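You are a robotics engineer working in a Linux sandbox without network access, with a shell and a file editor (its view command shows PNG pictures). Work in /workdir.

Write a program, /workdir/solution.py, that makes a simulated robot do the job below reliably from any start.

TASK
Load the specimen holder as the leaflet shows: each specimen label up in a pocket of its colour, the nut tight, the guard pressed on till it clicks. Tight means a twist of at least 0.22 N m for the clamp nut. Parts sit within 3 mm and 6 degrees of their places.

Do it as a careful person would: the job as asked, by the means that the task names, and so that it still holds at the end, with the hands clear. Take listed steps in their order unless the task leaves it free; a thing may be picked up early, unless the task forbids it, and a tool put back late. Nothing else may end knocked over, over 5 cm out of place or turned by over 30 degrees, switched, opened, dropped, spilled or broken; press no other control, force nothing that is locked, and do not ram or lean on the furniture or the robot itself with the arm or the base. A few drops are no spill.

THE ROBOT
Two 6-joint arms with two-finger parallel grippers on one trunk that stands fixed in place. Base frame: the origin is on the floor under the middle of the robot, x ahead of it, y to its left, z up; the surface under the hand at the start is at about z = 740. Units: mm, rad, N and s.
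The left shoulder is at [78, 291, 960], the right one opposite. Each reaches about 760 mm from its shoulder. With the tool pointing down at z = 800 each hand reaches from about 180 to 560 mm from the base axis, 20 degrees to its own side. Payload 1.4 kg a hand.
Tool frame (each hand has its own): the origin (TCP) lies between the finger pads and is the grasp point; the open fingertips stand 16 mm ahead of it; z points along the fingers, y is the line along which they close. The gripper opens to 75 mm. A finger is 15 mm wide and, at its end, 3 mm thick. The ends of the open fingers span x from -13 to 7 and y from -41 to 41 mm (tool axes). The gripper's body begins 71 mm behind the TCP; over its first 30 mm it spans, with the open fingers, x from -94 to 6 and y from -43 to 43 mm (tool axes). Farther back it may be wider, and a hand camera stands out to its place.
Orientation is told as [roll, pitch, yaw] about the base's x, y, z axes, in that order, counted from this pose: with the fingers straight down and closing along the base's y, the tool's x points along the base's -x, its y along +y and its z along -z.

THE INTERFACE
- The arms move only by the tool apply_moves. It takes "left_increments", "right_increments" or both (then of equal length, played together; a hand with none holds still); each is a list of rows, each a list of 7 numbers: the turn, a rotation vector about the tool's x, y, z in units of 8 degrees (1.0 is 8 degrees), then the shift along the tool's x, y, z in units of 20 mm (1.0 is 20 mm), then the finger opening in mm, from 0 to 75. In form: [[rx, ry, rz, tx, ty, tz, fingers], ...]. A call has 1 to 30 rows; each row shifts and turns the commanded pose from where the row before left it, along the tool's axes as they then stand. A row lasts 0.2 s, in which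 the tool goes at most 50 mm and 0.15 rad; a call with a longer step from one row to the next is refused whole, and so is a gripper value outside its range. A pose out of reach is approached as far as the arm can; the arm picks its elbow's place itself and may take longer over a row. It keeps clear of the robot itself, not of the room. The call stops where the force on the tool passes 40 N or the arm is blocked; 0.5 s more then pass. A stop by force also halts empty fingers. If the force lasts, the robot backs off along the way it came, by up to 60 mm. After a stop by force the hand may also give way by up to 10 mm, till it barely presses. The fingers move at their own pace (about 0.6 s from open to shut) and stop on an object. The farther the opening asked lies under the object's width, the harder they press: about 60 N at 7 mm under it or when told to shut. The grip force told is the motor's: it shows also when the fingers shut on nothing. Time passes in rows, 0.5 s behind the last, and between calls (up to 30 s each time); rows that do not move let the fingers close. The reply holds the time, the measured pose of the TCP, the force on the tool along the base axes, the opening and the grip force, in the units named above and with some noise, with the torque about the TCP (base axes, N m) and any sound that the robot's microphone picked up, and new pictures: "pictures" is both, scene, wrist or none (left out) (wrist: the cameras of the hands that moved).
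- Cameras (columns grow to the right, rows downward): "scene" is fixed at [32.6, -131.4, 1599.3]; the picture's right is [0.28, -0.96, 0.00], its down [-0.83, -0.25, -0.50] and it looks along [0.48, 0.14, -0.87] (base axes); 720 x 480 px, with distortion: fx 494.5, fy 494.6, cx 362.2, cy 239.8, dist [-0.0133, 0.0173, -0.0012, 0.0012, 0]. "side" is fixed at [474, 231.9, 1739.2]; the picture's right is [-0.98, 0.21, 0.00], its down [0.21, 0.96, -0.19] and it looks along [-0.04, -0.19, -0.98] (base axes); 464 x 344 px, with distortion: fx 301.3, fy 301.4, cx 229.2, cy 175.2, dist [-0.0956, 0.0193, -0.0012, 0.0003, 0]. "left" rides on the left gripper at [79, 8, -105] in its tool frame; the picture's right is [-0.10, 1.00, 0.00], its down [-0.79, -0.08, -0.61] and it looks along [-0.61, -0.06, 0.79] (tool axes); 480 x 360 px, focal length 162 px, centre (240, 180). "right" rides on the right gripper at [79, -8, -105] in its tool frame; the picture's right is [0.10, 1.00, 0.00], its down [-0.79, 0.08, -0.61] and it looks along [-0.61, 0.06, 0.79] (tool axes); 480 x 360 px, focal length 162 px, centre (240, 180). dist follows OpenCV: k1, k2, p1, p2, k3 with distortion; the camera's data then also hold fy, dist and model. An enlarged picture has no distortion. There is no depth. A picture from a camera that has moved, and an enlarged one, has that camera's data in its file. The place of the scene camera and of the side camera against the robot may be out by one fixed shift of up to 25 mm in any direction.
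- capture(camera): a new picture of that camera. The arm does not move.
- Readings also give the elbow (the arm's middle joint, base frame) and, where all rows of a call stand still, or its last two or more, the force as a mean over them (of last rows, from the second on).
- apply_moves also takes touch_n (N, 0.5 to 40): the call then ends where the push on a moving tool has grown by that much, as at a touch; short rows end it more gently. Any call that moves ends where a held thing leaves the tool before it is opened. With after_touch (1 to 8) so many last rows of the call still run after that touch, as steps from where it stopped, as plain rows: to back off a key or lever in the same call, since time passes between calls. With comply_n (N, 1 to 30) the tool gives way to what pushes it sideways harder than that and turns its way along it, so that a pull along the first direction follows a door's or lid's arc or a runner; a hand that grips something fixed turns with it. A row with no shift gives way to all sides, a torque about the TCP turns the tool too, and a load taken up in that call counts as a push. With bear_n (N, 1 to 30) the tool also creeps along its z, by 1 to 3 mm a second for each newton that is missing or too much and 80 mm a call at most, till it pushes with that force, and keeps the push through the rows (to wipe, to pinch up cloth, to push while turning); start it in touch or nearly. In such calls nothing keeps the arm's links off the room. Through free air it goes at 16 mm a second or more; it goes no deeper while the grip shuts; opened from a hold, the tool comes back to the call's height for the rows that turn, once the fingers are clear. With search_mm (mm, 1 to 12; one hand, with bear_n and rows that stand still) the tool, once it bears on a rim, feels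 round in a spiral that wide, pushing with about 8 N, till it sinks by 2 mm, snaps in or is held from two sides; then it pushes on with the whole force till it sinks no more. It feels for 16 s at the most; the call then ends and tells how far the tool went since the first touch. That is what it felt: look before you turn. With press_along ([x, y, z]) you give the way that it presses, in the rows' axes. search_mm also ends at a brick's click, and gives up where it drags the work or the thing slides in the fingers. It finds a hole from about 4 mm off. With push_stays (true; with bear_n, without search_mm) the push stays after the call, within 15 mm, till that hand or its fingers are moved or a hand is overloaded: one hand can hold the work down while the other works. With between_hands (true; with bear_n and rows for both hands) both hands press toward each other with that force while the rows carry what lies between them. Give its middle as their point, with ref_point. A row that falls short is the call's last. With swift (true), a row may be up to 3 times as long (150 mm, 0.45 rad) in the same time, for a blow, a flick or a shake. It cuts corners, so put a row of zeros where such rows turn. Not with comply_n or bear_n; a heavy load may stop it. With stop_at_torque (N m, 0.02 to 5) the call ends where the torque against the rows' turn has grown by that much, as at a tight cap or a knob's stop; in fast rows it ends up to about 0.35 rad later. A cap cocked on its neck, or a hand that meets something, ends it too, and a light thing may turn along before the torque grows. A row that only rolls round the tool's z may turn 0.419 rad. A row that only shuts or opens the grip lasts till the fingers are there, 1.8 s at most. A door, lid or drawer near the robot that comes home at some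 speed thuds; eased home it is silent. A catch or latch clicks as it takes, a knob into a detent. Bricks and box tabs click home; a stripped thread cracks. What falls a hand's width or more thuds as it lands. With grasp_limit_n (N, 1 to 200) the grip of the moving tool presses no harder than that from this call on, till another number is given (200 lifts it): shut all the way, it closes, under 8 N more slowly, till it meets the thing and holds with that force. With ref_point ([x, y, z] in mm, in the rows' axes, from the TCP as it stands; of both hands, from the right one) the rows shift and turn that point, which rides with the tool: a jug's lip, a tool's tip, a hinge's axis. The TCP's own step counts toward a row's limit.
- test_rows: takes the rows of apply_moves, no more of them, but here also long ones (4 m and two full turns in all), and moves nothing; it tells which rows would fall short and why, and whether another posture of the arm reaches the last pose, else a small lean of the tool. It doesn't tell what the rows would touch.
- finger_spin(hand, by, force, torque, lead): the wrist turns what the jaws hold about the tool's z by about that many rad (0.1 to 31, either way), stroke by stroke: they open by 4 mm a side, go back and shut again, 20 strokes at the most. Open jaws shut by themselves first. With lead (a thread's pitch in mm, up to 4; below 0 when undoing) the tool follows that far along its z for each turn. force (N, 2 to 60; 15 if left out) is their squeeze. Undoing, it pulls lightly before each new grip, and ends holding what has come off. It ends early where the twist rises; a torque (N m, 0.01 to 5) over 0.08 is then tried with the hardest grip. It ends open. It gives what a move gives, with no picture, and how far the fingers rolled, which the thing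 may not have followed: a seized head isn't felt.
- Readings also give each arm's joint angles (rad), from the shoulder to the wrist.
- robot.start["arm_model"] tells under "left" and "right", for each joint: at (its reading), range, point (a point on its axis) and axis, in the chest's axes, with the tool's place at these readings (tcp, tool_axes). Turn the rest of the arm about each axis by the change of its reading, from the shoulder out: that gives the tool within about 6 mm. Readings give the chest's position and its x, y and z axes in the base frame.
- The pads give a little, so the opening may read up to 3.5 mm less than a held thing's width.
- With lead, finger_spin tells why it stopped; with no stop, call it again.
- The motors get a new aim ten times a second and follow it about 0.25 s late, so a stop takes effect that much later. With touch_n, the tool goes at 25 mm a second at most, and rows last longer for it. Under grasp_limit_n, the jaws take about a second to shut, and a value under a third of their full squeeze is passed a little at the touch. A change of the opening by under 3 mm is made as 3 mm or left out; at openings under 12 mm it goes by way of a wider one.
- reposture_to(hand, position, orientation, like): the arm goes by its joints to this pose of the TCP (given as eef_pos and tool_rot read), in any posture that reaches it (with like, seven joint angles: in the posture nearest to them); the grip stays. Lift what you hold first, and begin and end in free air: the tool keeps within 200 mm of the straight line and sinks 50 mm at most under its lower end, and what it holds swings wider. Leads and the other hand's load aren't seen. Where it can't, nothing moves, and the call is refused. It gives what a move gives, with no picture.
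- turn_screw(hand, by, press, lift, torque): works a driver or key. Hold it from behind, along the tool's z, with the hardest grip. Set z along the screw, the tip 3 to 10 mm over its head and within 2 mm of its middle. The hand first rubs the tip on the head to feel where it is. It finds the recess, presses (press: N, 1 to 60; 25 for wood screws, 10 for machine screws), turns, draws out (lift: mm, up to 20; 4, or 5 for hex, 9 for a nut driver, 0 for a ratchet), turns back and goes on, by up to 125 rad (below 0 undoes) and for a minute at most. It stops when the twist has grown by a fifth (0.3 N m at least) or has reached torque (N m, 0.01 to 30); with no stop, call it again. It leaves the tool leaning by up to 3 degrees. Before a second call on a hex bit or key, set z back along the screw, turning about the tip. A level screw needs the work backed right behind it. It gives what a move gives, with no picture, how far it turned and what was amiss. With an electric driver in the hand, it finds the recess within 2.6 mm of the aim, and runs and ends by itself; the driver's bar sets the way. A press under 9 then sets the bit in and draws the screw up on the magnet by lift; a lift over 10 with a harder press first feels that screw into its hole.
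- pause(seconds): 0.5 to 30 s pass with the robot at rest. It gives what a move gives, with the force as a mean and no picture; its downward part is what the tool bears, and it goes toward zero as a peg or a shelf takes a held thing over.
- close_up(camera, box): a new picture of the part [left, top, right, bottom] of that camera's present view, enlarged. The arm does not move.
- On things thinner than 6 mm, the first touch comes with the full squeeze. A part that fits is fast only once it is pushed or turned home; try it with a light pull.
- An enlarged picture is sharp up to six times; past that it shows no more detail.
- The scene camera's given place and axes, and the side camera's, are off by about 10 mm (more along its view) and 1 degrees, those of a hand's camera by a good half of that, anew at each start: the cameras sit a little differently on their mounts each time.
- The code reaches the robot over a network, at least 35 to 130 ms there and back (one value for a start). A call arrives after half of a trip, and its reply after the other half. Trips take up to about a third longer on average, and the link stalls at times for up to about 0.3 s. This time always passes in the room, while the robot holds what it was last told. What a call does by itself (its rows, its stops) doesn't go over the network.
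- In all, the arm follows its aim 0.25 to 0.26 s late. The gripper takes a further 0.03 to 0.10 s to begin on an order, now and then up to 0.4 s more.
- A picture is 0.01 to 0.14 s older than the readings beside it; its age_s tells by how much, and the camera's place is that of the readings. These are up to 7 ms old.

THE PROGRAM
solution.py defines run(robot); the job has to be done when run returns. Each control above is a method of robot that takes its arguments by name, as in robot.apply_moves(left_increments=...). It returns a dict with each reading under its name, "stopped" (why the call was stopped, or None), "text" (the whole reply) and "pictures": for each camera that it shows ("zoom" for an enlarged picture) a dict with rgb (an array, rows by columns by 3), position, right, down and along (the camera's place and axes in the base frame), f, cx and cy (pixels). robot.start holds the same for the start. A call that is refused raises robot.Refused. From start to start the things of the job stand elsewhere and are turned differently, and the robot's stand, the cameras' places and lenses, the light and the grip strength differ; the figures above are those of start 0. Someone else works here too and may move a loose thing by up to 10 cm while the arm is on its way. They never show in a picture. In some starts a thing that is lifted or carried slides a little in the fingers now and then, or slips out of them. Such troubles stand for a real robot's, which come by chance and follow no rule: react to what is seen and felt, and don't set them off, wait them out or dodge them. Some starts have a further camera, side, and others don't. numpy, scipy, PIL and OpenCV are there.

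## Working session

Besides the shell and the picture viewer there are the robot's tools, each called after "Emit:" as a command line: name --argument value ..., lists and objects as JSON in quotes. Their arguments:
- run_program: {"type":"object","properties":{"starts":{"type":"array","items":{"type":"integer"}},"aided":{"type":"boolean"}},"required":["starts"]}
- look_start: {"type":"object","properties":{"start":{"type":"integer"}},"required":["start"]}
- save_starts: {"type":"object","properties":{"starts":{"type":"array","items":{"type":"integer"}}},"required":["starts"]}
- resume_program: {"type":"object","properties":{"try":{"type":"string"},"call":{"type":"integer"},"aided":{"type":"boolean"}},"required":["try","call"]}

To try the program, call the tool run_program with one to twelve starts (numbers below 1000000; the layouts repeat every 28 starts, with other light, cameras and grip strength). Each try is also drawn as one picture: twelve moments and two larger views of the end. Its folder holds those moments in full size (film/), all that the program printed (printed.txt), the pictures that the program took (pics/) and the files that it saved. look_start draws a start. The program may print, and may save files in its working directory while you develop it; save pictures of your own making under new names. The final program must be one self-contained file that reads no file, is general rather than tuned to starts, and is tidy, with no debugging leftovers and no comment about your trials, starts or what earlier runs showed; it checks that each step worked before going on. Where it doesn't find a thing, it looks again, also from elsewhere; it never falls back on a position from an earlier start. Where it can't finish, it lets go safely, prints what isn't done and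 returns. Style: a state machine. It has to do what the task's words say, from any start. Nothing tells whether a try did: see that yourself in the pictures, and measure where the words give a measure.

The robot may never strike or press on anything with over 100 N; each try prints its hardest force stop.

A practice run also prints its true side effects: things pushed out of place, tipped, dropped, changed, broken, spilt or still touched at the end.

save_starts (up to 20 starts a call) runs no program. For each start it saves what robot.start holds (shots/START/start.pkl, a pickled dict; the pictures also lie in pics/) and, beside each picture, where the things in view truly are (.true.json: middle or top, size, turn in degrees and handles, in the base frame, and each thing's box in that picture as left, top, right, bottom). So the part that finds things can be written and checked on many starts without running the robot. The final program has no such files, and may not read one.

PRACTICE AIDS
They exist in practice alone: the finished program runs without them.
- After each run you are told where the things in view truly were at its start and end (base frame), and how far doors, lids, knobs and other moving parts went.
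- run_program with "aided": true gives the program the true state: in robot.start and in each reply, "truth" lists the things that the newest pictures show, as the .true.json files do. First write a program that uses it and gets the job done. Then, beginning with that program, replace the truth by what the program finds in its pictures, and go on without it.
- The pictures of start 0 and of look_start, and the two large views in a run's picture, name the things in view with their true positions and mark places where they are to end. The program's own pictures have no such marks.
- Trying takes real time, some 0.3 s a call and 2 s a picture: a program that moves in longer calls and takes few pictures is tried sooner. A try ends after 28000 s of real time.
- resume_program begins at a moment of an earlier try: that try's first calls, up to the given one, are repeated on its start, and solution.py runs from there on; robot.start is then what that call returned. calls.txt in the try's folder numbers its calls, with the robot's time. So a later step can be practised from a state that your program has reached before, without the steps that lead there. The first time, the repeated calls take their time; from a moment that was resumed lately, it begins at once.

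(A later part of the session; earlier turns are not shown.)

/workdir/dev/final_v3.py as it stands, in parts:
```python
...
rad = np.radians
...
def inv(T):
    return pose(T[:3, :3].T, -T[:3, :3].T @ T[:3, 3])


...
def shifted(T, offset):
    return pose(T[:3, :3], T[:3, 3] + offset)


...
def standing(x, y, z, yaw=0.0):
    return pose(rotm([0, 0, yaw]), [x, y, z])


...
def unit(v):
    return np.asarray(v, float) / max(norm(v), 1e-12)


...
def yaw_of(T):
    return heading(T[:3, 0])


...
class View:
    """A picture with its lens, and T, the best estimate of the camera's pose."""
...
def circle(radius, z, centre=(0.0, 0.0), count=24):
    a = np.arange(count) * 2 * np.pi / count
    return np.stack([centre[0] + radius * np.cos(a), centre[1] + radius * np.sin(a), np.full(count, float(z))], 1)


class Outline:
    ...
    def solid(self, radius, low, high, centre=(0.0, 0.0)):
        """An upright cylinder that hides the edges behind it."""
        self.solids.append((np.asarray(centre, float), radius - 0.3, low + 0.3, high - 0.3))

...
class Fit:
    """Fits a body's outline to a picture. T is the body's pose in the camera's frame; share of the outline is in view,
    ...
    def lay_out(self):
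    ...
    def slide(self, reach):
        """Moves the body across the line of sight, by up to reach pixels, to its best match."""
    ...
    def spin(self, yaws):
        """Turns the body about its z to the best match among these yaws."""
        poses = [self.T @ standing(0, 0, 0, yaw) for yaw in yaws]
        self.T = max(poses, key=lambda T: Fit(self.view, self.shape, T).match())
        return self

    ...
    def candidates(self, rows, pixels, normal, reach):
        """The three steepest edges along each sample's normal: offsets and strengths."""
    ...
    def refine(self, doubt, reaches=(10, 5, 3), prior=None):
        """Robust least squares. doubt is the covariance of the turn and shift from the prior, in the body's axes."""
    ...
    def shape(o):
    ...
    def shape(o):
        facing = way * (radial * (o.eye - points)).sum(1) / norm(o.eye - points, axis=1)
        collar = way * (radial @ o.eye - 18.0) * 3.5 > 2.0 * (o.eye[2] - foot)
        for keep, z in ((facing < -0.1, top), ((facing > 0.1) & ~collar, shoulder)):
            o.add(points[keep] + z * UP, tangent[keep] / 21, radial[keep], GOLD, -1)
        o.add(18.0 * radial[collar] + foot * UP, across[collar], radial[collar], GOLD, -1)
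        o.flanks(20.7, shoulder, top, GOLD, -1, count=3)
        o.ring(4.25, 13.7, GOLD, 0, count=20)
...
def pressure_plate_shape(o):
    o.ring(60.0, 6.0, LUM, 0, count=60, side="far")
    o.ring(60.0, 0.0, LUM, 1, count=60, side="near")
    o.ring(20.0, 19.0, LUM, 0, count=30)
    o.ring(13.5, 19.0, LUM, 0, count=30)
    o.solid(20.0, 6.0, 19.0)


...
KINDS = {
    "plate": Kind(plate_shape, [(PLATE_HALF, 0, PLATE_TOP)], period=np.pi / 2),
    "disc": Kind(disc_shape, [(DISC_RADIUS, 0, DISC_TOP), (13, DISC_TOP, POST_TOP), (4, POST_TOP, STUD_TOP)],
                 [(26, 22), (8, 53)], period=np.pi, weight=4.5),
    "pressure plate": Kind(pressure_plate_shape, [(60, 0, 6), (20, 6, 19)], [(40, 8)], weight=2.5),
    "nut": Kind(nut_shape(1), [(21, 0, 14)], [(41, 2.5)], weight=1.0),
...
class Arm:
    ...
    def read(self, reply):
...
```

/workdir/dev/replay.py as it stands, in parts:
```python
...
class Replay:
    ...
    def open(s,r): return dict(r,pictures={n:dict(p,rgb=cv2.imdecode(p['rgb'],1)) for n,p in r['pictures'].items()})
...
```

Emit:
run_program --starts '[2031,2032,2033,2034,2035]'

```text
start 2031: the program ran to its end; ended at 842 s after 405 calls; force stops 0; side effects: none; picture: runs/051_start2031/film.png
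truly, at the start (base frame, mm): loading plate middle [451.0, 61.0, 753.0], turned -94.0 degrees; holder disc middle [506.0, 288.0, 774.0], turned 178.0 degrees; black specimen middle [430.0, -87.0, 752.0], turned 83.0 degrees; green specimen middle [411.0, -139.0, 752.0], turned -156.0 degrees; red specimen middle [479.0, -302.0, 752.0], turned 30.0 degrees; black specimen middle [457.0, -203.0, 752.0], turned -153.0 degrees; green specimen middle [379.0, -235.0, 752.0], turned -117.0 degrees; red specimen middle [263.0, -128.0, 752.0], turned 135.0 degrees; pressure plate middle [303.0, 244.0, 749.0], turned -175.0 degrees; clamp nut middle [308.0, -21.0, 747.0], turned 78.0 degrees; thread guard middle [287.0, 41.0, 750.0], turned -2.0 degrees; red plug middle [260.0, -353.0, 747.0], turned 90.0 degrees; black plug middle [364.0, -373.0, 747.0], turned 90.0 degrees; blue plug middle [416.0, -403.0, 747.0], turned 90.0 degrees; yellow plug middle [312.0, -473.0, 747.0], turned 90.0 degrees; leaflet middle [728.0, 154.0, 873.0], turned -98.0 degrees
truly, at the end (base frame, mm): loading plate middle [451.0, 61.0, 753.0], turned -94.0 degrees; holder disc middle [451.0, 61.0, 791.0], turned 86.0 degrees; black specimen middle [455.0, 112.0, 772.0], turned 48.0 degrees; green specimen middle [409.0, 89.0, 772.0], turned -133.0 degrees; red specimen middle [406.0, 39.0, 772.0], turned 156.0 degrees; black specimen middle [447.0, 11.0, 772.0], turned -78.0 degrees; green specimen middle [492.0, 33.0, 772.0], turned -83.0 degrees; red specimen middle [496.0, 83.0, 772.0], turned -70.0 degrees; pressure plate middle [451.0, 61.0, 793.0], turned 168.0 degrees; clamp nut middle [451.0, 61.0, 810.0], turned 57.0 degrees; thread guard middle [451.0, 61.0, 829.0], turned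 15.0 degrees; red plug middle [260.0, -353.0, 747.0], turned 90.0 degrees; black plug middle [364.0, -373.0, 747.0], turned 90.0 degrees; yellow plug middle [312.0, -473.0, 747.0], turned 90.0 degrees; blue plug middle [416.0, -403.0, 747.0], turned 90.0 degrees; rectifier middle [575.0, -435.0, 791.0], turned -90.0 degrees
Trouble: the disc does not go in
The holder is loaded.

start 2032: the program ran to its end; ended at 1080 s after 540 calls; force stops 0; side effects: none; picture: runs/051_start2032/film.png
truly, at the start (base frame, mm): loading plate middle [615.0, -59.0, 753.0], turned -133.0 degrees; holder disc middle [760.0, 95.0, 774.0], turned 126.0 degrees; black specimen middle [499.0, 150.0, 752.0], turned 73.0 degrees; green specimen middle [458.0, -124.0, 752.0], turned 24.0 degrees; red specimen middle [479.0, -279.0, 752.0], turned -5.0 degrees; black specimen middle [310.0, -112.0, 752.0], turned -63.0 degrees; green specimen middle [364.0, -82.0, 752.0], turned -59.0 degrees; red specimen middle [532.0, -177.0, 752.0], turned -45.0 degrees; pressure plate middle [659.0, 250.0, 749.0], turned 28.0 degrees; clamp nut middle [448.0, 7.0, 747.0], turned -46.0 degrees; thread guard middle [341.0, 5.0, 750.0], turned 95.0 degrees; hull cell middle [223.0, -562.0, 811.0], turned -135.0 degrees; rectifier middle [382.0, -431.0, 791.0], turned -135.0 degrees; blue plug middle [292.0, -296.0, 747.0], turned 45.0 degrees; wiring chart middle [385.0, -711.0, 918.0], turned -135.0 degrees; yellow plug middle [169.0, -272.0, 747.0], turned 45.0 degrees
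truly, at the end (base frame, mm): loading plate middle [615.0, -59.0, 753.0], turned -133.0 degrees; holder disc middle [614.0, -59.0, 791.0], turned 46.0 degrees; black specimen middle [649.0, -22.0, 772.0], turned 70.0 degrees; green specimen middle [628.0, -107.0, 772.0], turned 51.0 degrees; red specimen middle [566.0, -47.0, 772.0], turned 102.0 degrees; black specimen middle [579.0, -95.0, 772.0], turned 12.0 degrees; red specimen middle [663.0, -70.0, 772.0], turned -49.0 degrees; pressure plate middle [614.0, -58.0, 793.0], turned -32.0 degrees; clamp nut middle [614.0, -59.0, 810.0], turned -63.0 degrees; thread guard middle [341.0, 5.0, 750.0], turned 95.0 degrees; blue plug middle [292.0, -296.0, 747.0], turned 45.0 degrees; black plug middle [276.0, -238.0, 747.0], turned 45.0 degrees; yellow plug middle [169.0, -272.0, 747.0], turned 45.0 degrees; rectifier middle [382.0, -431.0, 791.0], turned -135.0 degrees; red plug middle [217.0, -151.0, 747.0], turned 45.0 degrees; hull cell middle [223.0, -562.0, 811.0], turned -135.0 degrees
Trouble: the nut resists, but it is not down on the pressure plate
Trouble: the nut is not where it was
The nut is out of reach.
Not done: nut, guard, tightening the nut

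start 2033: the program ran to its end; ended at 1014 s after 480 calls; force stops 0; side effects: none; picture: runs/051_start2033/film.png
truly, at the start (base frame, mm): loading plate middle [567.0, -10.0, 753.0], turned -119.0 degrees; holder disc middle [745.0, 168.0, 774.0], turned -81.0 degrees; black specimen middle [340.0, -155.0, 752.0], turned -110.0 degrees; green specimen middle [465.0, -174.0, 752.0], turned -176.0 degrees; red specimen middle [323.0, -91.0, 752.0], turned 10.0 degrees; black specimen middle [415.0, -82.0, 752.0], turned -76.0 degrees; green specimen middle [323.0, 4.0, 752.0], turned 54.0 degrees; red specimen middle [380.0, 129.0, 752.0], turned -135.0 degrees; pressure plate middle [579.0, 266.0, 749.0], turned -129.0 degrees; clamp nut middle [410.0, -208.0, 747.0], turned 42.0 degrees; thread guard middle [723.0, -46.0, 750.0], turned 149.0 degrees; black plug middle [206.0, -238.0, 747.0], turned 45.0 degrees; red plug middle [146.0, -151.0, 747.0], turned 45.0 degrees; blue plug middle [221.0, -296.0, 747.0], turned 45.0 degrees; rectifier middle [311.0, -431.0, 791.0], turned -135.0 degrees
truly, at the end (base frame, mm): loading plate middle [567.0, -10.0, 753.0], turned -119.0 degrees; holder disc middle [567.0, -10.0, 791.0], turned -120.0 degrees; black specimen middle [592.0, 33.0, 772.0], turned -62.0 degrees; green specimen middle [591.0, -54.0, 772.0], turned -117.0 degrees; red specimen middle [617.0, -11.0, 772.0], turned -103.0 degrees; black specimen middle [542.0, -54.0, 772.0], turned -68.0 degrees; green specimen middle [542.0, 32.0, 772.0], turned 35.0 degrees; red specimen middle [517.0, -10.0, 772.0], turned -174.0 degrees; pressure plate middle [567.0, -11.0, 793.0], turned -177.0 degrees; clamp nut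 middle [567.0, -10.0, 810.0], turned 73.0 degrees; thread guard middle [567.0, -10.0, 829.0], turned 150.0 degrees; blue plug middle [221.0, -296.0, 747.0], turned 45.0 degrees; rectifier middle [311.0, -431.0, 791.0], turned -135.0 degrees; black plug middle [206.0, -238.0, 747.0], turned 45.0 degrees; red plug middle [146.0, -151.0, 747.0], turned 45.0 degrees; hull cell middle [152.0, -562.0, 811.0], turned -135.0 degrees
The holder is loaded.

start 2034: the program ran to its end; ended at 879 s after 437 calls; force stops 0; side effects: none; picture: runs/051_start2034/film.png
truly, at the start (base frame, mm): loading plate middle [559.0, 23.0, 753.0], turned -96.0 degrees; holder disc middle [524.0, 247.0, 774.0], turned 86.0 degrees; black specimen middle [645.0, 154.0, 752.0], turned 42.0 degrees; green specimen middle [419.0, -107.0, 752.0], turned -31.0 degrees; red specimen middle [417.0, -38.0, 752.0], turned -138.0 degrees; black specimen middle [338.0, 32.0, 752.0], turned 173.0 degrees; green specimen middle [513.0, -223.0, 752.0], turned 2.0 degrees; red specimen middle [544.0, -138.0, 752.0], turned -109.0 degrees; pressure plate middle [359.0, 179.0, 749.0], turned -179.0 degrees; clamp nut middle [346.0, -213.0, 747.0], turned 172.0 degrees; thread guard middle [691.0, 49.0, 750.0], turned -136.0 degrees; red plug middle [360.0, -353.0, 747.0], turned 90.0 degrees; yellow plug middle [412.0, -473.0, 747.0], turned 90.0 degrees; black plug middle [464.0, -373.0, 747.0], turned 90.0 degrees; blue plug middle [516.0, -403.0, 747.0], turned 90.0 degrees; rectifier middle [675.0, -435.0, 791.0], turned -90.0 degrees
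truly, at the end (base frame, mm): loading plate middle [559.0, 23.0, 753.0], turned -96.0 degrees; holder disc middle [558.0, 23.0, 791.0], turned 84.0 degrees; black specimen middle [553.0, -26.0, 772.0], turned 46.0 degrees; green specimen middle [598.0, -6.0, 772.0], turned -17.0 degrees; red specimen middle [513.0, 4.0, 772.0], turned -142.0 degrees; black specimen middle [564.0, 73.0, 772.0], turned 177.0 degrees; green specimen middle [518.0, 53.0, 772.0], turned 77.0 degrees; red specimen middle [604.0, 43.0, 772.0], turned -104.0 degrees; pressure plate middle [558.0, 23.0, 793.0], turned 116.0 degrees; clamp nut middle [558.0, 23.0, 810.0], turned -136.0 degrees; thread guard middle [558.0, 23.0, 829.0], turned -143.0 degrees; red plug middle [360.0, -353.0, 747.0], turned 90.0 degrees; black plug middle [464.0, -373.0, 747.0], turned 90.0 degrees; yellow plug middle [412.0, -473.0, 747.0], turned 90.0 degrees; blue plug middle [516.0, -403.0, 747.0], turned 90.0 degrees
The holder is loaded.

start 2035: the program ran to its end; ended at 746 s after 363 calls; force stops 0; side effects: none; picture: runs/051_start2035/film.png
truly, at the start (base frame, mm): loading plate middle [382.0, 291.0, 753.0], turned -92.0 degrees; holder disc middle [443.0, 544.0, 774.0], turned -131.0 degrees; black specimen middle [224.0, 0.0, 752.0], turned -57.0 degrees; green specimen middle [245.0, 176.0, 752.0], turned 118.0 degrees; red specimen middle [311.0, 159.0, 752.0], turned 174.0 degrees; black specimen middle [457.0, 58.0, 752.0], turned 4.0 degrees; green specimen middle [239.0, 347.0, 752.0], turned -102.0 degrees; red specimen middle [516.0, 236.0, 752.0], turned -66.0 degrees; pressure plate middle [252.0, 526.0, 749.0], turned 79.0 degrees; clamp nut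 middle [242.0, 258.0, 747.0], turned 168.0 degrees; thread guard middle [448.0, 172.0, 750.0], turned -27.0 degrees; red plug middle [210.0, -103.0, 747.0], turned 90.0 degrees; black plug middle [314.0, -123.0, 747.0], turned 90.0 degrees; blue plug middle [366.0, -153.0, 747.0], turned 90.0 degrees; yellow plug middle [262.0, -223.0, 747.0], turned 90.0 degrees; rectifier middle [525.0, -185.0, 791.0], turned -90.0 degrees
truly, at the end (base frame, mm): loading plate middle [382.0, 291.0, 753.0], turned -92.0 degrees; holder disc middle [382.0, 291.0, 791.0], turned -92.0 degrees; black specimen middle [384.0, 341.0, 772.0], turned -51.0 degrees; green specimen middle [425.0, 264.0, 772.0], turned 154.0 degrees; red specimen middle [426.0, 315.0, 772.0], turned -150.0 degrees; black specimen middle [380.0, 241.0, 772.0], turned 93.0 degrees; green specimen middle [340.0, 318.0, 772.0], turned 165.0 degrees; red specimen middle [338.0, 268.0, 772.0], turned -57.0 degrees; pressure plate middle [382.0, 291.0, 793.0], turned 56.0 degrees; clamp nut middle [382.0, 291.0, 810.0], turned -152.0 degrees; thread guard middle [382.0, 291.0, 829.0], turned -9.0 degrees; yellow plug middle [262.0, -223.0, 747.0], turned 90.0 degrees; blue plug middle [366.0, -153.0, 747.0], turned 90.0 degrees; black plug middle [314.0, -123.0, 747.0], turned 90.0 degrees; red plug middle [210.0, -103.0, 747.0], turned 90.0 degrees; hull cell middle [505.0, -390.0, 811.0], turned -90.0 degrees
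Trouble: the left arm was stopped: a row fell short
The holder is loaded.
```

```bash
cd /workdir; R=runs/051_start2032; tail -62 $R/calls.txt | tr '\n' ';'; echo; ls $R/pics | grep png | tail -24 | tr '\n' ' '; cat dev/replay.py | head -50; ls dev
```

```text
479 976.8 s apply_moves;480 978.3 s apply_moves;481 979.8 s apply_moves;482 981.2 s apply_moves;483 982.6 s apply_moves;484 984.1 s apply_moves;485 985.6 s apply_moves;486 986.6 s apply_moves;487 987.6 s apply_moves;488 988.5 s reposture_to;489 993.0 s apply_moves;490 993.1 s close_up;491 995.5 s apply_moves;492 997.0 s apply_moves;493 998.9 s apply_moves;494 1000.3 s apply_moves;495 1001.8 s apply_moves;496 1003.5 s apply_moves;497 1004.9 s apply_moves;498 1006.4 s apply_moves;499 1007.8 s apply_moves;500 1008.9 s apply_moves;501 1009.9 s apply_moves;502 1010.8 s reposture_to;503 1015.3 s apply_moves;504 1015.4 s close_up;505 1018.6 s apply_moves;506 1020.1 s apply_moves;507 1022.0 s apply_moves;508 1023.5 s apply_moves;509 1025.0 s apply_moves;510 1026.4 s apply_moves;511 1027.9 s apply_moves;512 1029.3 s apply_moves;513 1030.8 s apply_moves;514 1031.8 s apply_moves;515 1032.9 s apply_moves;516 1033.7 s reposture_to;517 1038.2 s apply_moves;518 1038.3 s close_up;519 1040.7 s apply_moves;520 1042.7 s apply_moves;521 1044.3 s apply_moves;522 1046.1 s apply_moves;523 1047.6 s apply_moves;524 1049.0 s apply_moves;525 1050.1 s apply_moves;526 1051.1 s apply_moves;527 1052.0 s reposture_to;528 1054.3 s apply_moves;529 1054.4 s close_up;530 1056.3 s reposture_to;531 1058.2 s apply_moves;532 1061.7 s apply_moves;533 1061.8 s close_up;534 1062.8 s reposture_to;535 1065.0 s apply_moves;536 1067.3 s apply_moves;537 1067.5 s capture;538 1075.8 s apply_moves;539 1076.0 s capture;540 1080.0 s capture;
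342_zoom.png 352_zoom.png 362_zoom.png 370_zoom.png 379_zoom.png 389_zoom.png 398_zoom.png 407_zoom.png 416_zoom.png 429_zoom.png 445_zoom.png 463_zoom.png 478_zoom.png 493_zoom.png 508_zoom.png 524_zoom.png 539_zoom.png 554_zoom.png 568_zoom.png 579_zoom.png 583_zoom.png 587_right.png 590_scene.png 591_side.png # python dev/replay.py RUN [solution]: replays a recorded try through solution.py; overlays go to /tmp/rp
import pickle,sys,os,cv2,shutil
class Replay:
    class Refused(Exception): pass
    def __init__(s,run):
        s.log=pickle.load(open(f'/workdir/runs/{run}/rec.pkl','rb')); s.i=0; s.start=s.open(s.log[0][2])
    def open(s,r): return dict(r,pictures={n:dict(p,rgb=cv2.imdecode(p['rgb'],1)) for n,p in r['pictures'].items()})
    def __getattr__(s,name):
        def call(**k):
            s.i+=1
            if s.i>=len(s.log) or s.log[s.i][0]!=name: raise SystemExit(f'replay diverged at call {s.i}: {name}')
            return s.open(s.log[s.i][2])
        return call
if __name__=='__main__':
    shutil.rmtree('/tmp/rp',ignore_errors=True); os.makedirs('/tmp/rp'); os.chdir('/tmp/rp'); g={}
    f=sys.argv[2] if len(sys.argv)>2 else '/workdir/solution.py'
    exec(compile(open(f).read(),f,'exec'),g); g['run'](Replay(sys.argv[1]))
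an8.pkl
an8.py
an8b.py
brief.py
devarm.py
drop.py
dump.py
fake.py
final_v1.py
final_v2.py
final_v3.py
fric.py
grab.py
hooks.py
joints.py
kin.py
layouts.py
ms.py
nuts6.pkl
off.py
plan_eval.py
plan_sim.py
replay.py
spot_eval.py
src_v24
src_v29
src_v37
src_v38
src_v40
src_v49
stroke_eval.py
track.py
watch.py
```

View /workdir/runs/051_start2032/film.png

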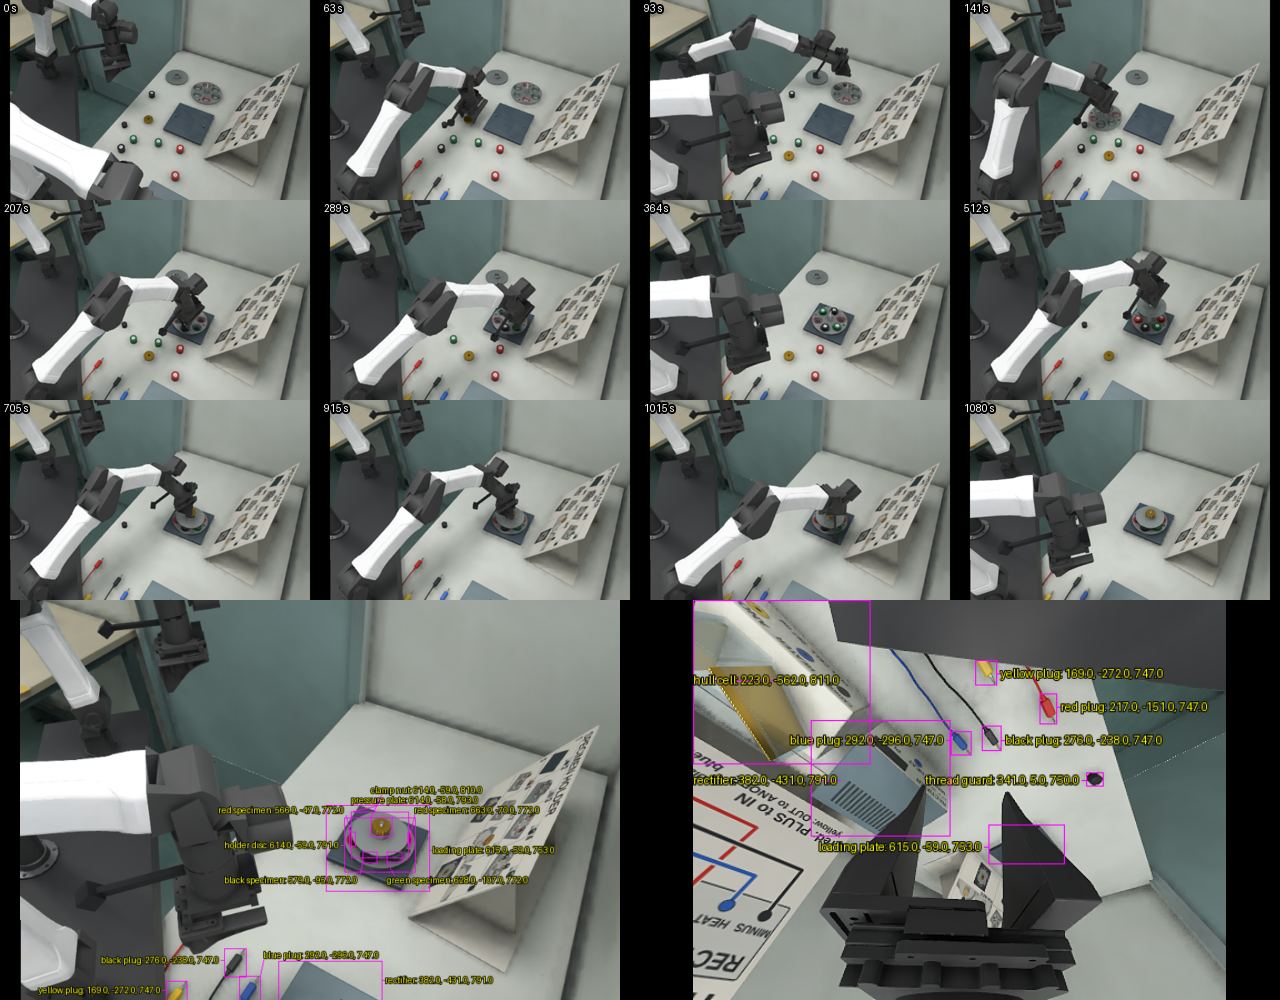

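```bash
cd /workdir; R=runs/051_start2032/pics; python tools/mont.py /tmp/m.png 3 0.85 $R/524_zoom.png $R/554_zoom.png $R/568_zoom.png $R/579_zoom.png $R/583_zoom.png $R/587_right.png; cat $R/579_zoom.json | head -c 900; echo; cat src/d_parts.py
```

```text
{"position": [512.7, -134.2, 863.1], "right": [-0.6061, 0.7817, -0.1471], "down": [-0.0557, 0.1428, 0.9882], "along": [0.7935, 0.6071, -0.043], "f": 354.5, "cx": 198.3, "cy": 395.1, "age_s": 0.033}
# ----------------------------------------------------------------------------
# The parts. Each has its origin in the middle of its underside, z up; the plate's
# pins and the disc's holes lie on their x axes.
# ----------------------------------------------------------------------------

PLATE_HALF, PLATE_TOP, PIN_TOP, PIN_OFFSET = 85.0, 16.0, 26.0, 65.0
DISC_RADIUS, DISC_TOP, POST_TOP, STUD_TOP = 75.0, 12.0, 42.0, 68.0
POCKETS = [(colour, 50 * np.array([np.cos(rad(a)), np.sin(rad(a))]))
           for colour, a in (("black", 90), ("black", 270), ("green", 150), ("green", 330), ("red", 30), ("red", 210))]
TINT = {"black": (LUM, 1), "green": (GREEN, -1), "red": (RED, -1)}


def steep(outline, height, angle=45.0, centre=(0.0, 0.0)):
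    """Whether a level face is seen from more than so many degrees above."""
    return outline.eye[2] - height > norm(outline.eye[:2] - centre) * np.tan(rad(angle))


def specimen_shape(colour):
    channel, sign = TINT[colour]

    def shape(o):
        if steep(o, 24, 18):
            o.ring(7.0, 24.0, LUM, -1, count=28)
            o.ring(*((15.0, 23.0) if steep(o, 24) else (14.0, 24.0)), channel, sign, side="far")
        else:
            o.ring(14.0, 24.0, LUM, -1, side="near")
            if steep(o, 24, 6):
                o.ring(14.0, 24.0, LUM, 1, count=28, side="far")
        o.ring(15.0, 1.0, channel, sign, side="near")
        o.flanks(15.0, 1.0, 23.0, channel, sign)
    return shape


def guard_shape(o):
    o.ring(*((12.0, 18.0) if steep(o, 21) else (9.0, 21.0)), LUM, 1, side="far")
    o.ring(12.0, 0.0, LUM, 1, side="near")
    o.flanks(12.0, 0.0, 18.0, LUM, 1)


def nut_shape(way):
    """way is 1 for a nut that stands on its collar, and -1 for one that lies upside down."""
    a = np.arange(64) * 2 * np.pi / 64 + np.pi / 64
    radial = np.stack([np.cos(a), np.sin(a), 0 * a], 1)
    across = cross(UP, radial)
    radius, rise = 19.95 + 0.5 * np.cos(16 * a), -8.0 * np.sin(16 * a)
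    tangent = across * radius[:, None] + radial * rise[:, None]
    points, top, shoulder, foot = radial * radius[:, None], 7 + 6 * way, 7 - 3.5 * way, 7 - 7 * way

    def shape(o):
        facing = way * (radial * (o.eye - points)).sum(1) / norm(o.eye - points, axis=1)
        collar = way * (radial @ o.eye - 18.0) * 3.5 > 2.0 * (o.eye[2] - foot)
        for keep, z in ((facing < -0.1, top), ((facing > 0.1) & ~collar, shoulder)):
            o.add(points[keep] + z * UP, tangent[keep] / 21, radial[keep], GOLD, -1)
        o.add(18.0 * radial[collar] + foot * UP, across[collar], radial[collar], GOLD, -1)
        o.flanks(20.7, shoulder, top, GOLD, -1, count=3)
        o.ring(4.25, 13.7, GOLD, 0, count=20)
    return shape


def pressure_plate_shape(o):
    o.ring(60.0, 6.0, LUM, 0, count=60, side="far")
    o.ring(60.0, 0.0, LUM, 1, count=60, side="near")
    o.ring(20.0, 19.0, LUM, 0, count=30)
    o.ring(13.5, 19.0, LUM, 0, count=30)
    o.solid(20.0, 6.0, 19.0)


def disc_shape(o):
    for colour, centre in POCKETS:
        channel, sign = TINT[colour]
        if steep(o, DISC_TOP, 10, centre):
            o.ring(20.35, DISC_TOP, channel, sign, centre, 24)
            o.ring(17.0, DISC_TOP, channel, -sign, centre, 16)
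    o.ring(DISC_RADIUS, DISC_TOP, LUM, 0, count=48, side="far")
    if steep(o, DISC_TOP, 20):
        for way in (-1, 1):
            o.ring(5.3, DISC_TOP, LUM, 1, (way * PIN_OFFSET, 0), 8)
    else:
        for z in (0.0, DISC_TOP):
            o.ring(DISC_RADIUS, z, LUM, 0, count=60, side="near")
    o.solid(13.0, DISC_TOP, POST_TOP)
    o.solid(4.0, POST_TOP, STUD_TOP)


def plate_shape(o):
    """The slab stands on feet and has a shadow under it: from close by, its near edges are no use."""
    sides = circle(1.0, 0.0, count=4)
    near = sides @ o.eye > PLATE_HALF
    for k, (outward, onward) in enumerate(zip(sides, np.roll(sides, -1, 0))):
        if not near[k] or norm(o.eye) > 260:
            middle = PLATE_HALF * outward + (2.0 if near[k] else PLATE_TOP - 0.5) * UP
            o.line(middle - 80 * onward, middle + 80 * onward, outward, LUM, 1, 40)
        if near[k] != near[(k + 1) % 4]:
            corner = (PLATE_HALF - 2) * (outward + onward)
            across = unit(cross(UP, corner - o.eye))
            across *= np.sign(across @ corner)
            o.line(corner + 2 * across + 5.5 * UP, corner + 2 * across + 13.5 * UP, across, LUM, 1, 14)


def pins_shape(o, yaw):
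    for way in (-1, 1):
        centre = way * PIN_OFFSET * rotm([0, 0, yaw])[:2, 0]
        o.ring(2.9, PIN_TOP, LUM, -1, centre, 10, side="far")
        o.flanks(3.7, PLATE_TOP + 2, PIN_TOP - 2, LUM, -1, centre, 4)


def fingers_shape(opening):
    """The fingers' silhouette in the hand's camera, in the tool's frame."""
    g = opening / 2
    edges = [((7, g + 0.6, 16), (7, g + 2.2, 16), UP, 4), ((5, g, 16), (-2, g, 16), (0, -1, 0), 6),
             ((-8.1, g, 13), (-32.1, g, -20), (0, -1, 0), 20), ((7, g + 3, 14), (6.5, g + 7, -6), (0, 1, 0), 12),
             ((6, g + 10.7, -16), (5.5, g + 19.6, -36), (0, 1, 0), 12)]

    def shape(o):
        for mirror in (np.array([1, 1, 1]), np.array([1, -1, 1])):
            for a, b, outward, count in edges:
                o.line(mirror * a, mirror * b, mirror * outward, LUM, 1, count)
    return shape


class Kind:
    """solids: upright cylinders (radius, low, high); grips: (width, height of the fingertips) of each way to hold it;
    period: the turn after which it looks the same, 0 if it is round."""

    def __init__(self, shape, solids, grips=(), period=0.0, weight=0.0, number=1):
        self.shape, self.solids, self.grips = shape, solids, grips
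        self.period, self.weight, self.number = period, weight, number
        self.radius, self.height = solids[0][0], solids[-1][2]


KINDS = {
    "plate": Kind(plate_shape, [(PLATE_HALF, 0, PLATE_TOP)], period=np.pi / 2),
    "disc": Kind(disc_shape, [(DISC_RADIUS, 0, DISC_TOP), (13, DISC_TOP, POST_TOP), (4, POST_TOP, STUD_TOP)],
                 [(26, 22), (8, 53)], period=np.pi, weight=4.5),
    "pressure plate": Kind(pressure_plate_shape, [(60, 0, 6), (20, 6, 19)], [(40, 8)], weight=2.5),
    "nut": Kind(nut_shape(1), [(21, 0, 14)], [(41, 2.5)], weight=1.0),
    "guard": Kind(guard_shape, [(12, 0, 21)], [(24, 6), (24, 13)]),
    **{colour: Kind(specimen_shape(colour), [(15, 0, 24)], [(30, 12.5)], number=2) for colour in TINT}}
UPTURNED_NUT = Kind(nut_shape(-1), [(21, 0, 14)], [(41, 2.0)], weight=1.0)
```

View /tmp/m.png

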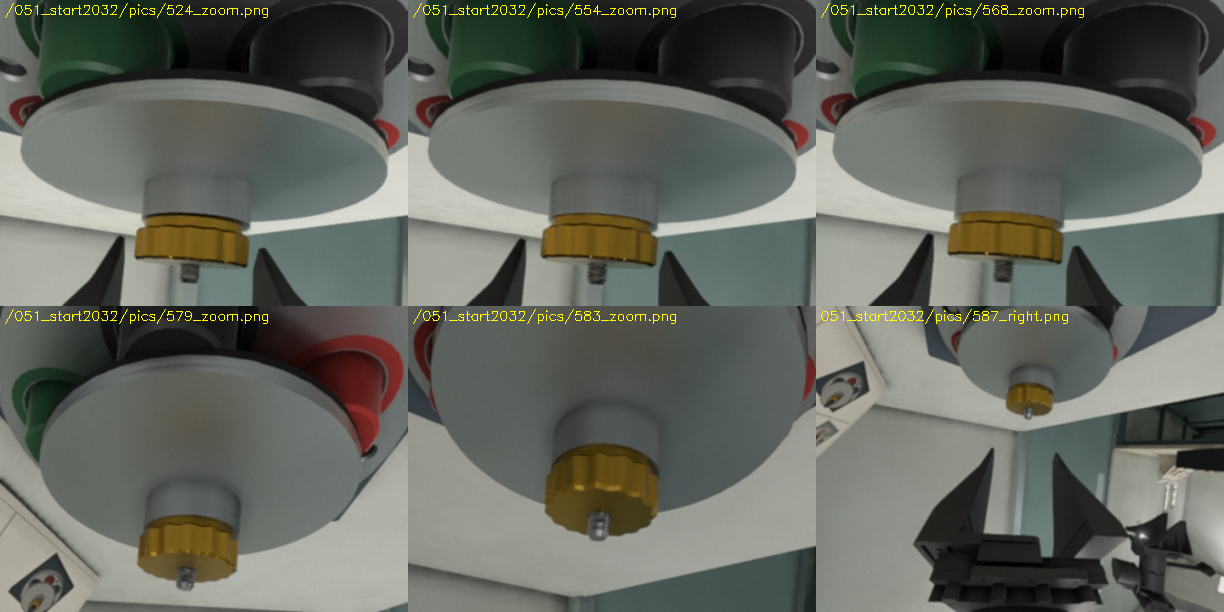

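```bash
cd /workdir; cat src/c_vision.py
```

```text
# ----------------------------------------------------------------------------
# Pictures, and fitting an outline to them
# ----------------------------------------------------------------------------

LUM, RED, GREEN, GOLD = range(4)
CHANNELS = np.array([[0.33, 0.34, 0.33], [1, -0.6, -0.4], [-1.2, 1.2, 0], [0.5, 0.5, -1]], np.float32)


class View:
    """A picture with its lens, and T, the best estimate of the camera's pose."""

    def __init__(self, picture, white=None):
        self.rgb = np.asarray(picture["rgb"], np.float32)
        self.height, self.width = self.rgb.shape[:2]
        self.f = np.array([picture["f"], picture.get("fy", picture["f"])])
        self.centre = np.array([picture["cx"], picture["cy"]]) - 0.5
        self.dist = np.array(picture["dist"], float) if picture.get("dist") is not None else np.zeros(5)
        self.told = from_axes([picture["right"], picture["down"], picture["along"]], picture["position"])
        self.T = self.told.copy()
        self.white = self.table_colour() if white is None else white
        self.hidden = np.zeros((self.height, self.width), np.uint8)
        self.maps = (self.rgb / self.white) @ CHANNELS.T
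        self.smooth = cv2.GaussianBlur(self.maps, (0, 0), 0.9)
        self.gx = cv2.Sobel(self.smooth, cv2.CV_32F, 1, 0) / 8
        self.gy = cv2.Sobel(self.smooth, cv2.CV_32F, 0, 1) / 8

    def table_colour(self):
        pixels = self.rgb[::3, ::3].reshape(-1, 3)
        level = pixels.mean(1)
        bright = (level >= np.percentile(level, 70)) & (level <= np.percentile(level, 95))
        return np.maximum(np.median(pixels[bright], 0), 1.0)

    def image(self, points):
        """Pixels of points given in the camera's frame."""
        xy = points[..., :2] / np.maximum(points[..., 2:], 1.0)
        if self.dist.any():
            k1, k2, p1, p2, k3 = self.dist
            x, y = xy[..., 0], xy[..., 1]
            r2 = np.minimum(x * x + y * y, 1.5)
            k = 1 + r2 * (k1 + r2 * (k2 + r2 * k3))
            xy = np.stack([x * k + 2 * p1 * x * y + p2 * (r2 + 2 * x * x),
                           y * k + p1 * (r2 + 2 * y * y) + 2 * p2 * x * y], -1)
        return xy * self.f + self.centre

    def project(self, points):
        return self.image(carry(inv(self.T), points))

    def bearing(self, pixel):
        """Unit direction of a pixel in the camera's frame."""
        xy = (np.asarray(pixel, float) - self.centre) / self.f
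        for _ in range(8 if self.dist.any() else 0):
            xy = xy + (pixel - self.image(np.append(xy, 1.0))) / self.f
        return unit(np.append(xy, 1.0))

    def at_height(self, pixel, z):
        ray = self.T[:3, :3] @ self.bearing(pixel)
        return self.T[:3, 3] + ray * (z - self.T[2, 3]) / min(ray[2], -0.02)

    def shows(self, pixels, border=2):
        u, v = np.rint(pixels[..., 0]).astype(int), np.rint(pixels[..., 1]).astype(int)
        inside = (u >= border) & (u < self.width - border) & (v >= border) & (v < self.height - border)
        return inside & (self.hidden[v.clip(0, self.height - 1), u.clip(0, self.width - 1)] == 0)

    def cover(self, points, mask, grow=0.0):
        """Paints the convex outline of points (camera frame) into a mask."""
        pixels = self.image(points).clip(-4000, 4000).astype(np.float32)
        hull = np.rint(cv2.convexHull(pixels) * 8).astype(np.int32)
        cv2.fillConvexPoly(mask, hull, 1, shift=3)
        if grow >= 0.5:
            cv2.polylines(mask, [hull], True, 1, int(round(2 * grow)), shift=3)
        return mask


def sample(layers, pixels):
    pixels = np.asarray(pixels, np.float32)
    return cv2.remap(layers, pixels[..., 0], pixels[..., 1], cv2.INTER_LINEAR, borderMode=cv2.BORDER_REPLICATE)


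def circle(radius, z, centre=(0.0, 0.0), count=24):
    a = np.arange(count) * 2 * np.pi / count
    return np.stack([centre[0] + radius * np.cos(a), centre[1] + radius * np.sin(a), np.full(count, float(z))], 1)


class Outline:
    """The edges of a body as seen from the point eye, in the body's frame.

    Each sample is a row: point (3), tangent (3), outward direction (3), the channel that
    shows the edge, and the sign of that channel's step outward (0: either).
    """

    def __init__(self, eye):
        self.eye, self.rows, self.solids = eye, [], []

    def add(self, points, tangent, outward, channel, sign):
        columns = [np.broadcast_to(c, (len(points), 3)) for c in (points, tangent, outward)]
        self.rows.append(np.hstack(columns + [np.tile([channel, sign], (len(points), 1))]))

    def ring(self, radius, z, channel, sign, centre=(0.0, 0.0), count=40, side=None):
        """A level circle; side keeps its "near" or its "far" arc alone."""
        outward = circle(1.0, 0.0, count=count)
        points = circle(radius, z, centre, count)
        facing = (outward * (self.eye - points)).sum(1) / norm(self.eye - points, axis=1)
        keep = {None: np.ones(count, bool), "near": facing > 0.05, "far": facing < -0.05}[side]
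        self.add(points[keep], cross(UP, outward[keep]), outward[keep], channel, sign)

    def line(self, a, b, outward, channel, sign, count=8):
        a, b = np.asarray(a, float), np.asarray(b, float)
        self.add(a + np.outer((np.arange(count) + 0.5) / count, b - a), unit(b - a), outward, channel, sign)

    def flanks(self, radius, low, high, channel, sign, centre=(0.0, 0.0), count=6):
        """The two straight edges of an upright cylinder's silhouette."""
        to_eye = self.eye[:2] - centre
        if norm(to_eye) > 1.5 * radius:
            for way in (-1, 1):
                a = heading(to_eye) + way * np.arccos(radius / norm(to_eye))
                outward = np.array([np.cos(a), np.sin(a), 0.0])
                foot = np.append(centre, 0.0) + radius * outward
                self.line(foot + low * UP, foot + high * UP, outward, channel, sign, count)

    def solid(self, radius, low, high, centre=(0.0, 0.0)):
        """An upright cylinder that hides the edges behind it."""
        self.solids.append((np.asarray(centre, float), radius - 0.3, low + 0.3, high - 0.3))

    def visible(self):
        rows = np.vstack(self.rows)
        points, seen = rows[:, :3], np.ones(len(rows), bool)
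        ray = self.eye - points
        rise = np.where(np.abs(ray[:, 2]) < 1e-6, 1e-6, ray[:, 2])
        for centre, radius, low, high in self.solids:
            t = np.sort([(low - points[:, 2]) / rise, (high - points[:, 2]) / rise], 0).clip(0, 1)
            offset = points[:, :2] - centre
            nearest = np.clip(-(offset * ray[:, :2]).sum(1) / ((ray[:, :2] ** 2).sum(1) + 1e-9), t[0], t[1])
            seen &= (t[1] <= t[0]) | (norm(offset + nearest[:, None] * ray[:, :2], axis=1) > radius)
        return rows[seen]


class Fit:
    """Fits a body's outline to a picture. T is the body's pose in the camera's frame; share of the outline is in view,
    with count samples, and support is the part of those that lie on an edge."""

    FAINTEST_EDGE = 0.006

    def __init__(self, view, shape, T):
        self.view, self.shape, self.T = view, shape, T.copy()
        self.support, self.share, self.count, self.info, self.pull = 0.0, 0.0, 0, np.zeros((6, 6)), np.zeros(6)

    def lay_out(self):
        outline = Outline(inv(self.T)[:3, 3])
        self.shape(outline)
        rows = outline.visible()
        here, along, out = (self.view.image(carry(self.T, rows[:, :3] + 0.05 * d))
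                            for d in (0, rows[:, 3:6], rows[:, 6:9]))
        normal = (along - here)[:, ::-1] * [1, -1]
        normal /= norm(normal, axis=1)[:, None] + 1e-12
        normal *= np.where((normal * (out - here)).sum(1) < 0, -1, 1)[:, None]
        return rows, here, normal

    def slope(self, rows, pixels, normal):
        """Steepness, with the expected sign, at pixels (samples x places x 2)."""
        pick = np.arange(len(rows)), slice(None), rows[:, 9].astype(int)
        g = sample(self.view.gx, pixels)[pick] * normal[:, :1] + sample(self.view.gy, pixels)[pick] * normal[:, 1:]
        return np.where(rows[:, 10:] == 0, 0.6 * np.abs(g), g * rows[:, 10:]) * self.view.shows(pixels)

    def slide(self, reach):
        """Moves the body across the line of sight, by up to reach pixels, to its best match."""
        rows, pixels, normal = self.lay_out()
        if len(rows) < 10:
            return self
        keep = slice(None, None, 1 + len(rows) // 160)
        steps = np.arange(-reach, reach + 0.1, max(1.0, min(2.0, reach / 20), reach / 60))
        shifts = np.stack(np.meshgrid(steps, steps), -1).reshape(-1, 2)
        g = self.slope(rows[keep], pixels[keep, None] + shifts, normal[keep])
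        score = np.tanh(g.clip(0) / 0.025).mean(0).reshape(len(steps), -1)
        best = shifts[np.argmax(cv2.GaussianBlur(score, (0, 0), 0.8))]
        middle = carry(self.T, rows[:, :3].mean(0))
        aim = self.view.bearing(self.view.image(middle) + best)
        self.T = pose(rotm(swing(unit(middle), aim))) @ self.T
        return self

    def match(self):
        """How well the outline lies on edges where it stands, from 0 to 1."""
        rows, pixels, normal = self.lay_out()
        return np.tanh(self.slope(rows, pixels[:, None], normal).clip(0) / 0.025).mean() if len(rows) else 0.0

    def spin(self, yaws):
        """Turns the body about its z to the best match among these yaws."""
        poses = [self.T @ standing(0, 0, 0, yaw) for yaw in yaws]
        self.T = max(poses, key=lambda T: Fit(self.view, self.shape, T).match())
        return self

    def colour(self, points):
        """The median of each channel at those of the body's points that are in view."""
        pixels = self.view.image(carry(self.T, points))
        pixels = pixels[self.view.shows(pixels)]
        return np.median(sample(self.view.maps, pixels[None])[0], 0) if len(pixels) else np.full(4, np.nan)

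    def candidates(self, rows, pixels, normal, reach):
        """The three steepest edges along each sample's normal: offsets and strengths."""
        offsets = np.arange(-reach - 1, reach + 1.1, 0.5)
        tangent = normal[:, ::-1] * [1, -1]
        g = np.mean([self.slope(rows, (pixels + s * tangent)[:, None] + offsets[:, None] * normal[:, None], normal)
                     for s in (-1.5, 0, 1.5)], 0)
        a, b, c = g[:, :-2], g[:, 1:-1], g[:, 2:]
        peaks = np.where((b > a) & (b >= c) & (b > self.FAINTEST_EDGE), b, 0.0)
        places = offsets[1:-1] + 0.25 * (a - c) / np.minimum(a - 2 * b + c, -1e-9)
        top = np.argsort(-peaks, 1)[:, :3]
        return np.take_along_axis(places, top, 1), np.take_along_axis(peaks, top, 1)

    def refine(self, doubt, reaches=(10, 5, 3), prior=None):
        """Robust least squares. doubt is the covariance of the turn and shift from the prior, in the body's axes."""
        prior = self.T.copy() if prior is None else prior
        stiffness = np.linalg.inv(doubt)
        for reach in reaches:
            rows, pixels, normal = self.lay_out()
            shown = self.view.shows(pixels)
            rows, pixels, normal = rows[shown], pixels[shown], normal[shown]
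            self.count, self.share = len(rows), shown.sum() / max(len(shown), 1)
            if self.count < 10:
                self.support = 0.0
                return self
            places, strength = self.candidates(rows, pixels, normal, reach)
            trust = np.tanh(strength / 0.02) * np.sqrt(strength / (strength[:, :1] + 1e-9))

            def offset(T):
                return ((self.view.image(carry(T, rows[:, :3])) - pixels) * normal).sum(1)

            J = np.stack([offset(self.T @ pose(rotm(d[:3]), d[3:])) / 1e-4 for d in 1e-4 * np.eye(6)], 1)
            for scale in np.geomspace(0.6 * reach, max(0.6, 0.15 * reach), 5):
                now = offset(self.T)
                miss = places - now[:, None]
                weights = trust / (1 + (miss / scale) ** 2) ** 2
                best = np.arange(len(rows)), weights.argmax(1)
                miss, weight = miss[best], weights[best] / (scale ** 2 + 0.5)
                self.info, pull = J.T @ (J * weight[:, None]), J.T @ (weight * miss)
                step = np.linalg.solve(self.info + stiffness, pull - stiffness @ twist(inv(prior) @ self.T))
                self.T, self.pull = self.T @ pose(rotm(step[:3]), step[3:]), pull - self.info @ step
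            tolerance = max(1.3, 0.28 * self.view.f[0] / norm(self.T[:3, 3]))
            self.support = float(np.mean((np.abs(miss) < tolerance) & (strength[best] > 0)))
        return self
```

```bash
cd /workdir; cat > /tmp/nf.py <<'E'
import json,sys
exec(open('/workdir/dev/final_v3.py').read())
np.set_printoptions(precision=2,suppress=True)
R='/workdir/runs/051_start2032/pics/'
import glob
def load(n):
    f=glob.glob(R+f'{n:03d}_*.json')[0]; p=json.load(open(f)); p['rgb']=cv2.imread(f[:-5]+'.png')[:,:,::-1]; return p
rs=sorted(glob.glob(R+'*_right.png')); print(rs)
white=View(load(int(rs[-2].split('/')[-1][:3]))).white; print(white)
ims=[]
for n in (416,463,524,554,568,579,583):
    v=View(load(n),white)
    PP=standing(614,-59,783.5,0)
    def pshape(o):
        pressure_plate_shape(o); o.solid(21,19,33)
    T=inv(v.T)@PP
    best=None
    for dz in (-8,0,8):
        T1=shifted(T,dz*unit(T[:3,3]))
        f=Fit(v,pshape,T1).slide(60).refine(np.diag([.1,.1,.01,10,10,10])**2,(22,13,8,4,3))
        if best is None or f.support>best.support: best=f
    f=best
    out=f'{n} pp {f.support:.2f} n {f.count} eye {inv(f.T)[:3,3]}'
    im=cv2.resize(v.rgb[:,:,::-1].astype(np.uint8),None,fx=2,fy=2,interpolation=cv2.INTER_CUBIC)
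    for dz in (0,1,2,-1):
        T=f.T@standing(0,0,19+dz,0)
        def nshape(o):
            KINDS['nut'].shape(o); o.solid(20,-13,0)
        g=Fit(v,nshape,T).slide(8)
        T=T@standing(0,0,0,yaw_of(inv(T)@g.spin(rad(np.arange(-9,12,3.75))).T))
        g.refine(np.diag([.015,.015,.03,1,1,1])**2,(5,4,3),T)
        out+=f' | nut {g.support:.2f} n {g.count} at {(inv(f.T)@g.T)[:3,3]}'
        if dz==0:
            rows,uv,normal=g.lay_out(); pl,st=g.candidates(rows,uv,normal,3)
            for p,ok in zip(uv,((np.abs(pl)<1.3)&(st>0)).any(1)): cv2.circle(im,tuple(np.rint((p+0.5)*2).astype(int)),2,(255,255,0) if ok else (0,0,255),-1)
            c=np.rint(uv.mean(0)*2).astype(int); im=cv2.copyMakeBorder(im,200,200,200,200,0)[c[1]+60:c[1]+340,c[0]+20:c[0]+380]; ims.append(im)
    print(out)
ims.append(ims[0]*0)
cv2.imwrite('/tmp/m.png',np.vstack([np.hstack(ims[:4]),np.hstack(ims[4:])]))
E
python /tmp/nf.py
```

```text
['/workdir/runs/051_start2032/pics/000_right.png', '/workdir/runs/051_start2032/pics/015_right.png', '/workdir/runs/051_start2032/pics/587_right.png']
[174. 174. 164.]
416 pp 0.45 n 58 eye [ -24.53 -123.8    42.89] | nut 0.22 n 86 at [ 0.11 -0.   19.1 ] | nut 0.28 n 86 at [ 0.53 -0.13 19.2 ] | nut 0.27 n 86 at [ 0.42 -0.14 19.31] | nut 0.26 n 86 at [-0.04  0.12 19.06]
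463 pp 0.44 n 57 eye [ -24.74 -122.76   43.76] | nut 0.29 n 86 at [-0.09 -0.12 17.75] | nut 0.27 n 86 at [ 0.51 -0.23 17.83] | nut 0.30 n 86 at [-0.46 -0.18 18.04] | nut 0.28 n 86 at [ 0.21 -0.04 17.66]
524 pp 0.43 n 56 eye [ -19.26 -113.38   45.51] | nut 0.20 n 86 at [ 0.47 -0.18 16.8 ] | nut 0.45 n 86 at [ 0.5  -0.11 19.23] | nut 0.42 n 86 at [ 0.41 -0.27 19.28] | nut 0.24 n 86 at [ 0.56 -0.02 16.57]
554 pp 0.39 n 56 eye [ -19.1  -114.41   46.01] | nut 0.44 n 86 at [ 0.14  0.   18.44] | nut 0.45 n 85 at [ 0.1  -0.11 18.51] | nut 0.41 n 86 at [ 0.02 -0.29 18.64] | nut 0.22 n 86 at [-0.01 -0.5  16.17]
568 pp 0.45 n 58 eye [ -24.96 -127.66   44.81] | nut 0.20 n 86 at [-0.87 -0.09 16.26] | nut 0.26 n 86 at [-0.72 -0.32 18.12] | nut 0.28 n 86 at [ 0.33 -0.22 18.85] | nut 0.21 n 86 at [-0.91  0.04 16.12]
579 pp 0.68 n 47 eye [-96.52 -84.38  68.66] | nut 0.58 n 86 at [ 0.24 -0.46 19.09] | nut 0.57 n 86 at [ 0.18 -0.62 19.16] | nut 0.56 n 86 at [ 0.07 -0.71 19.24] | nut 0.62 n 86 at [ 0.34 -0.39 19.02]
583 pp 0.94 n 32 eye [ -13.68 -123.27   86.91] | nut 0.61 n 85 at [ 0.53 -0.13 19.18] | nut 0.61 n 85 at [ 0.51 -0.25 19.23] | nut 0.61 n 85 at [ 0.5  -0.37 19.29] | nut 0.61 n 85 at [ 0.54 -0.01 19.12]
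```

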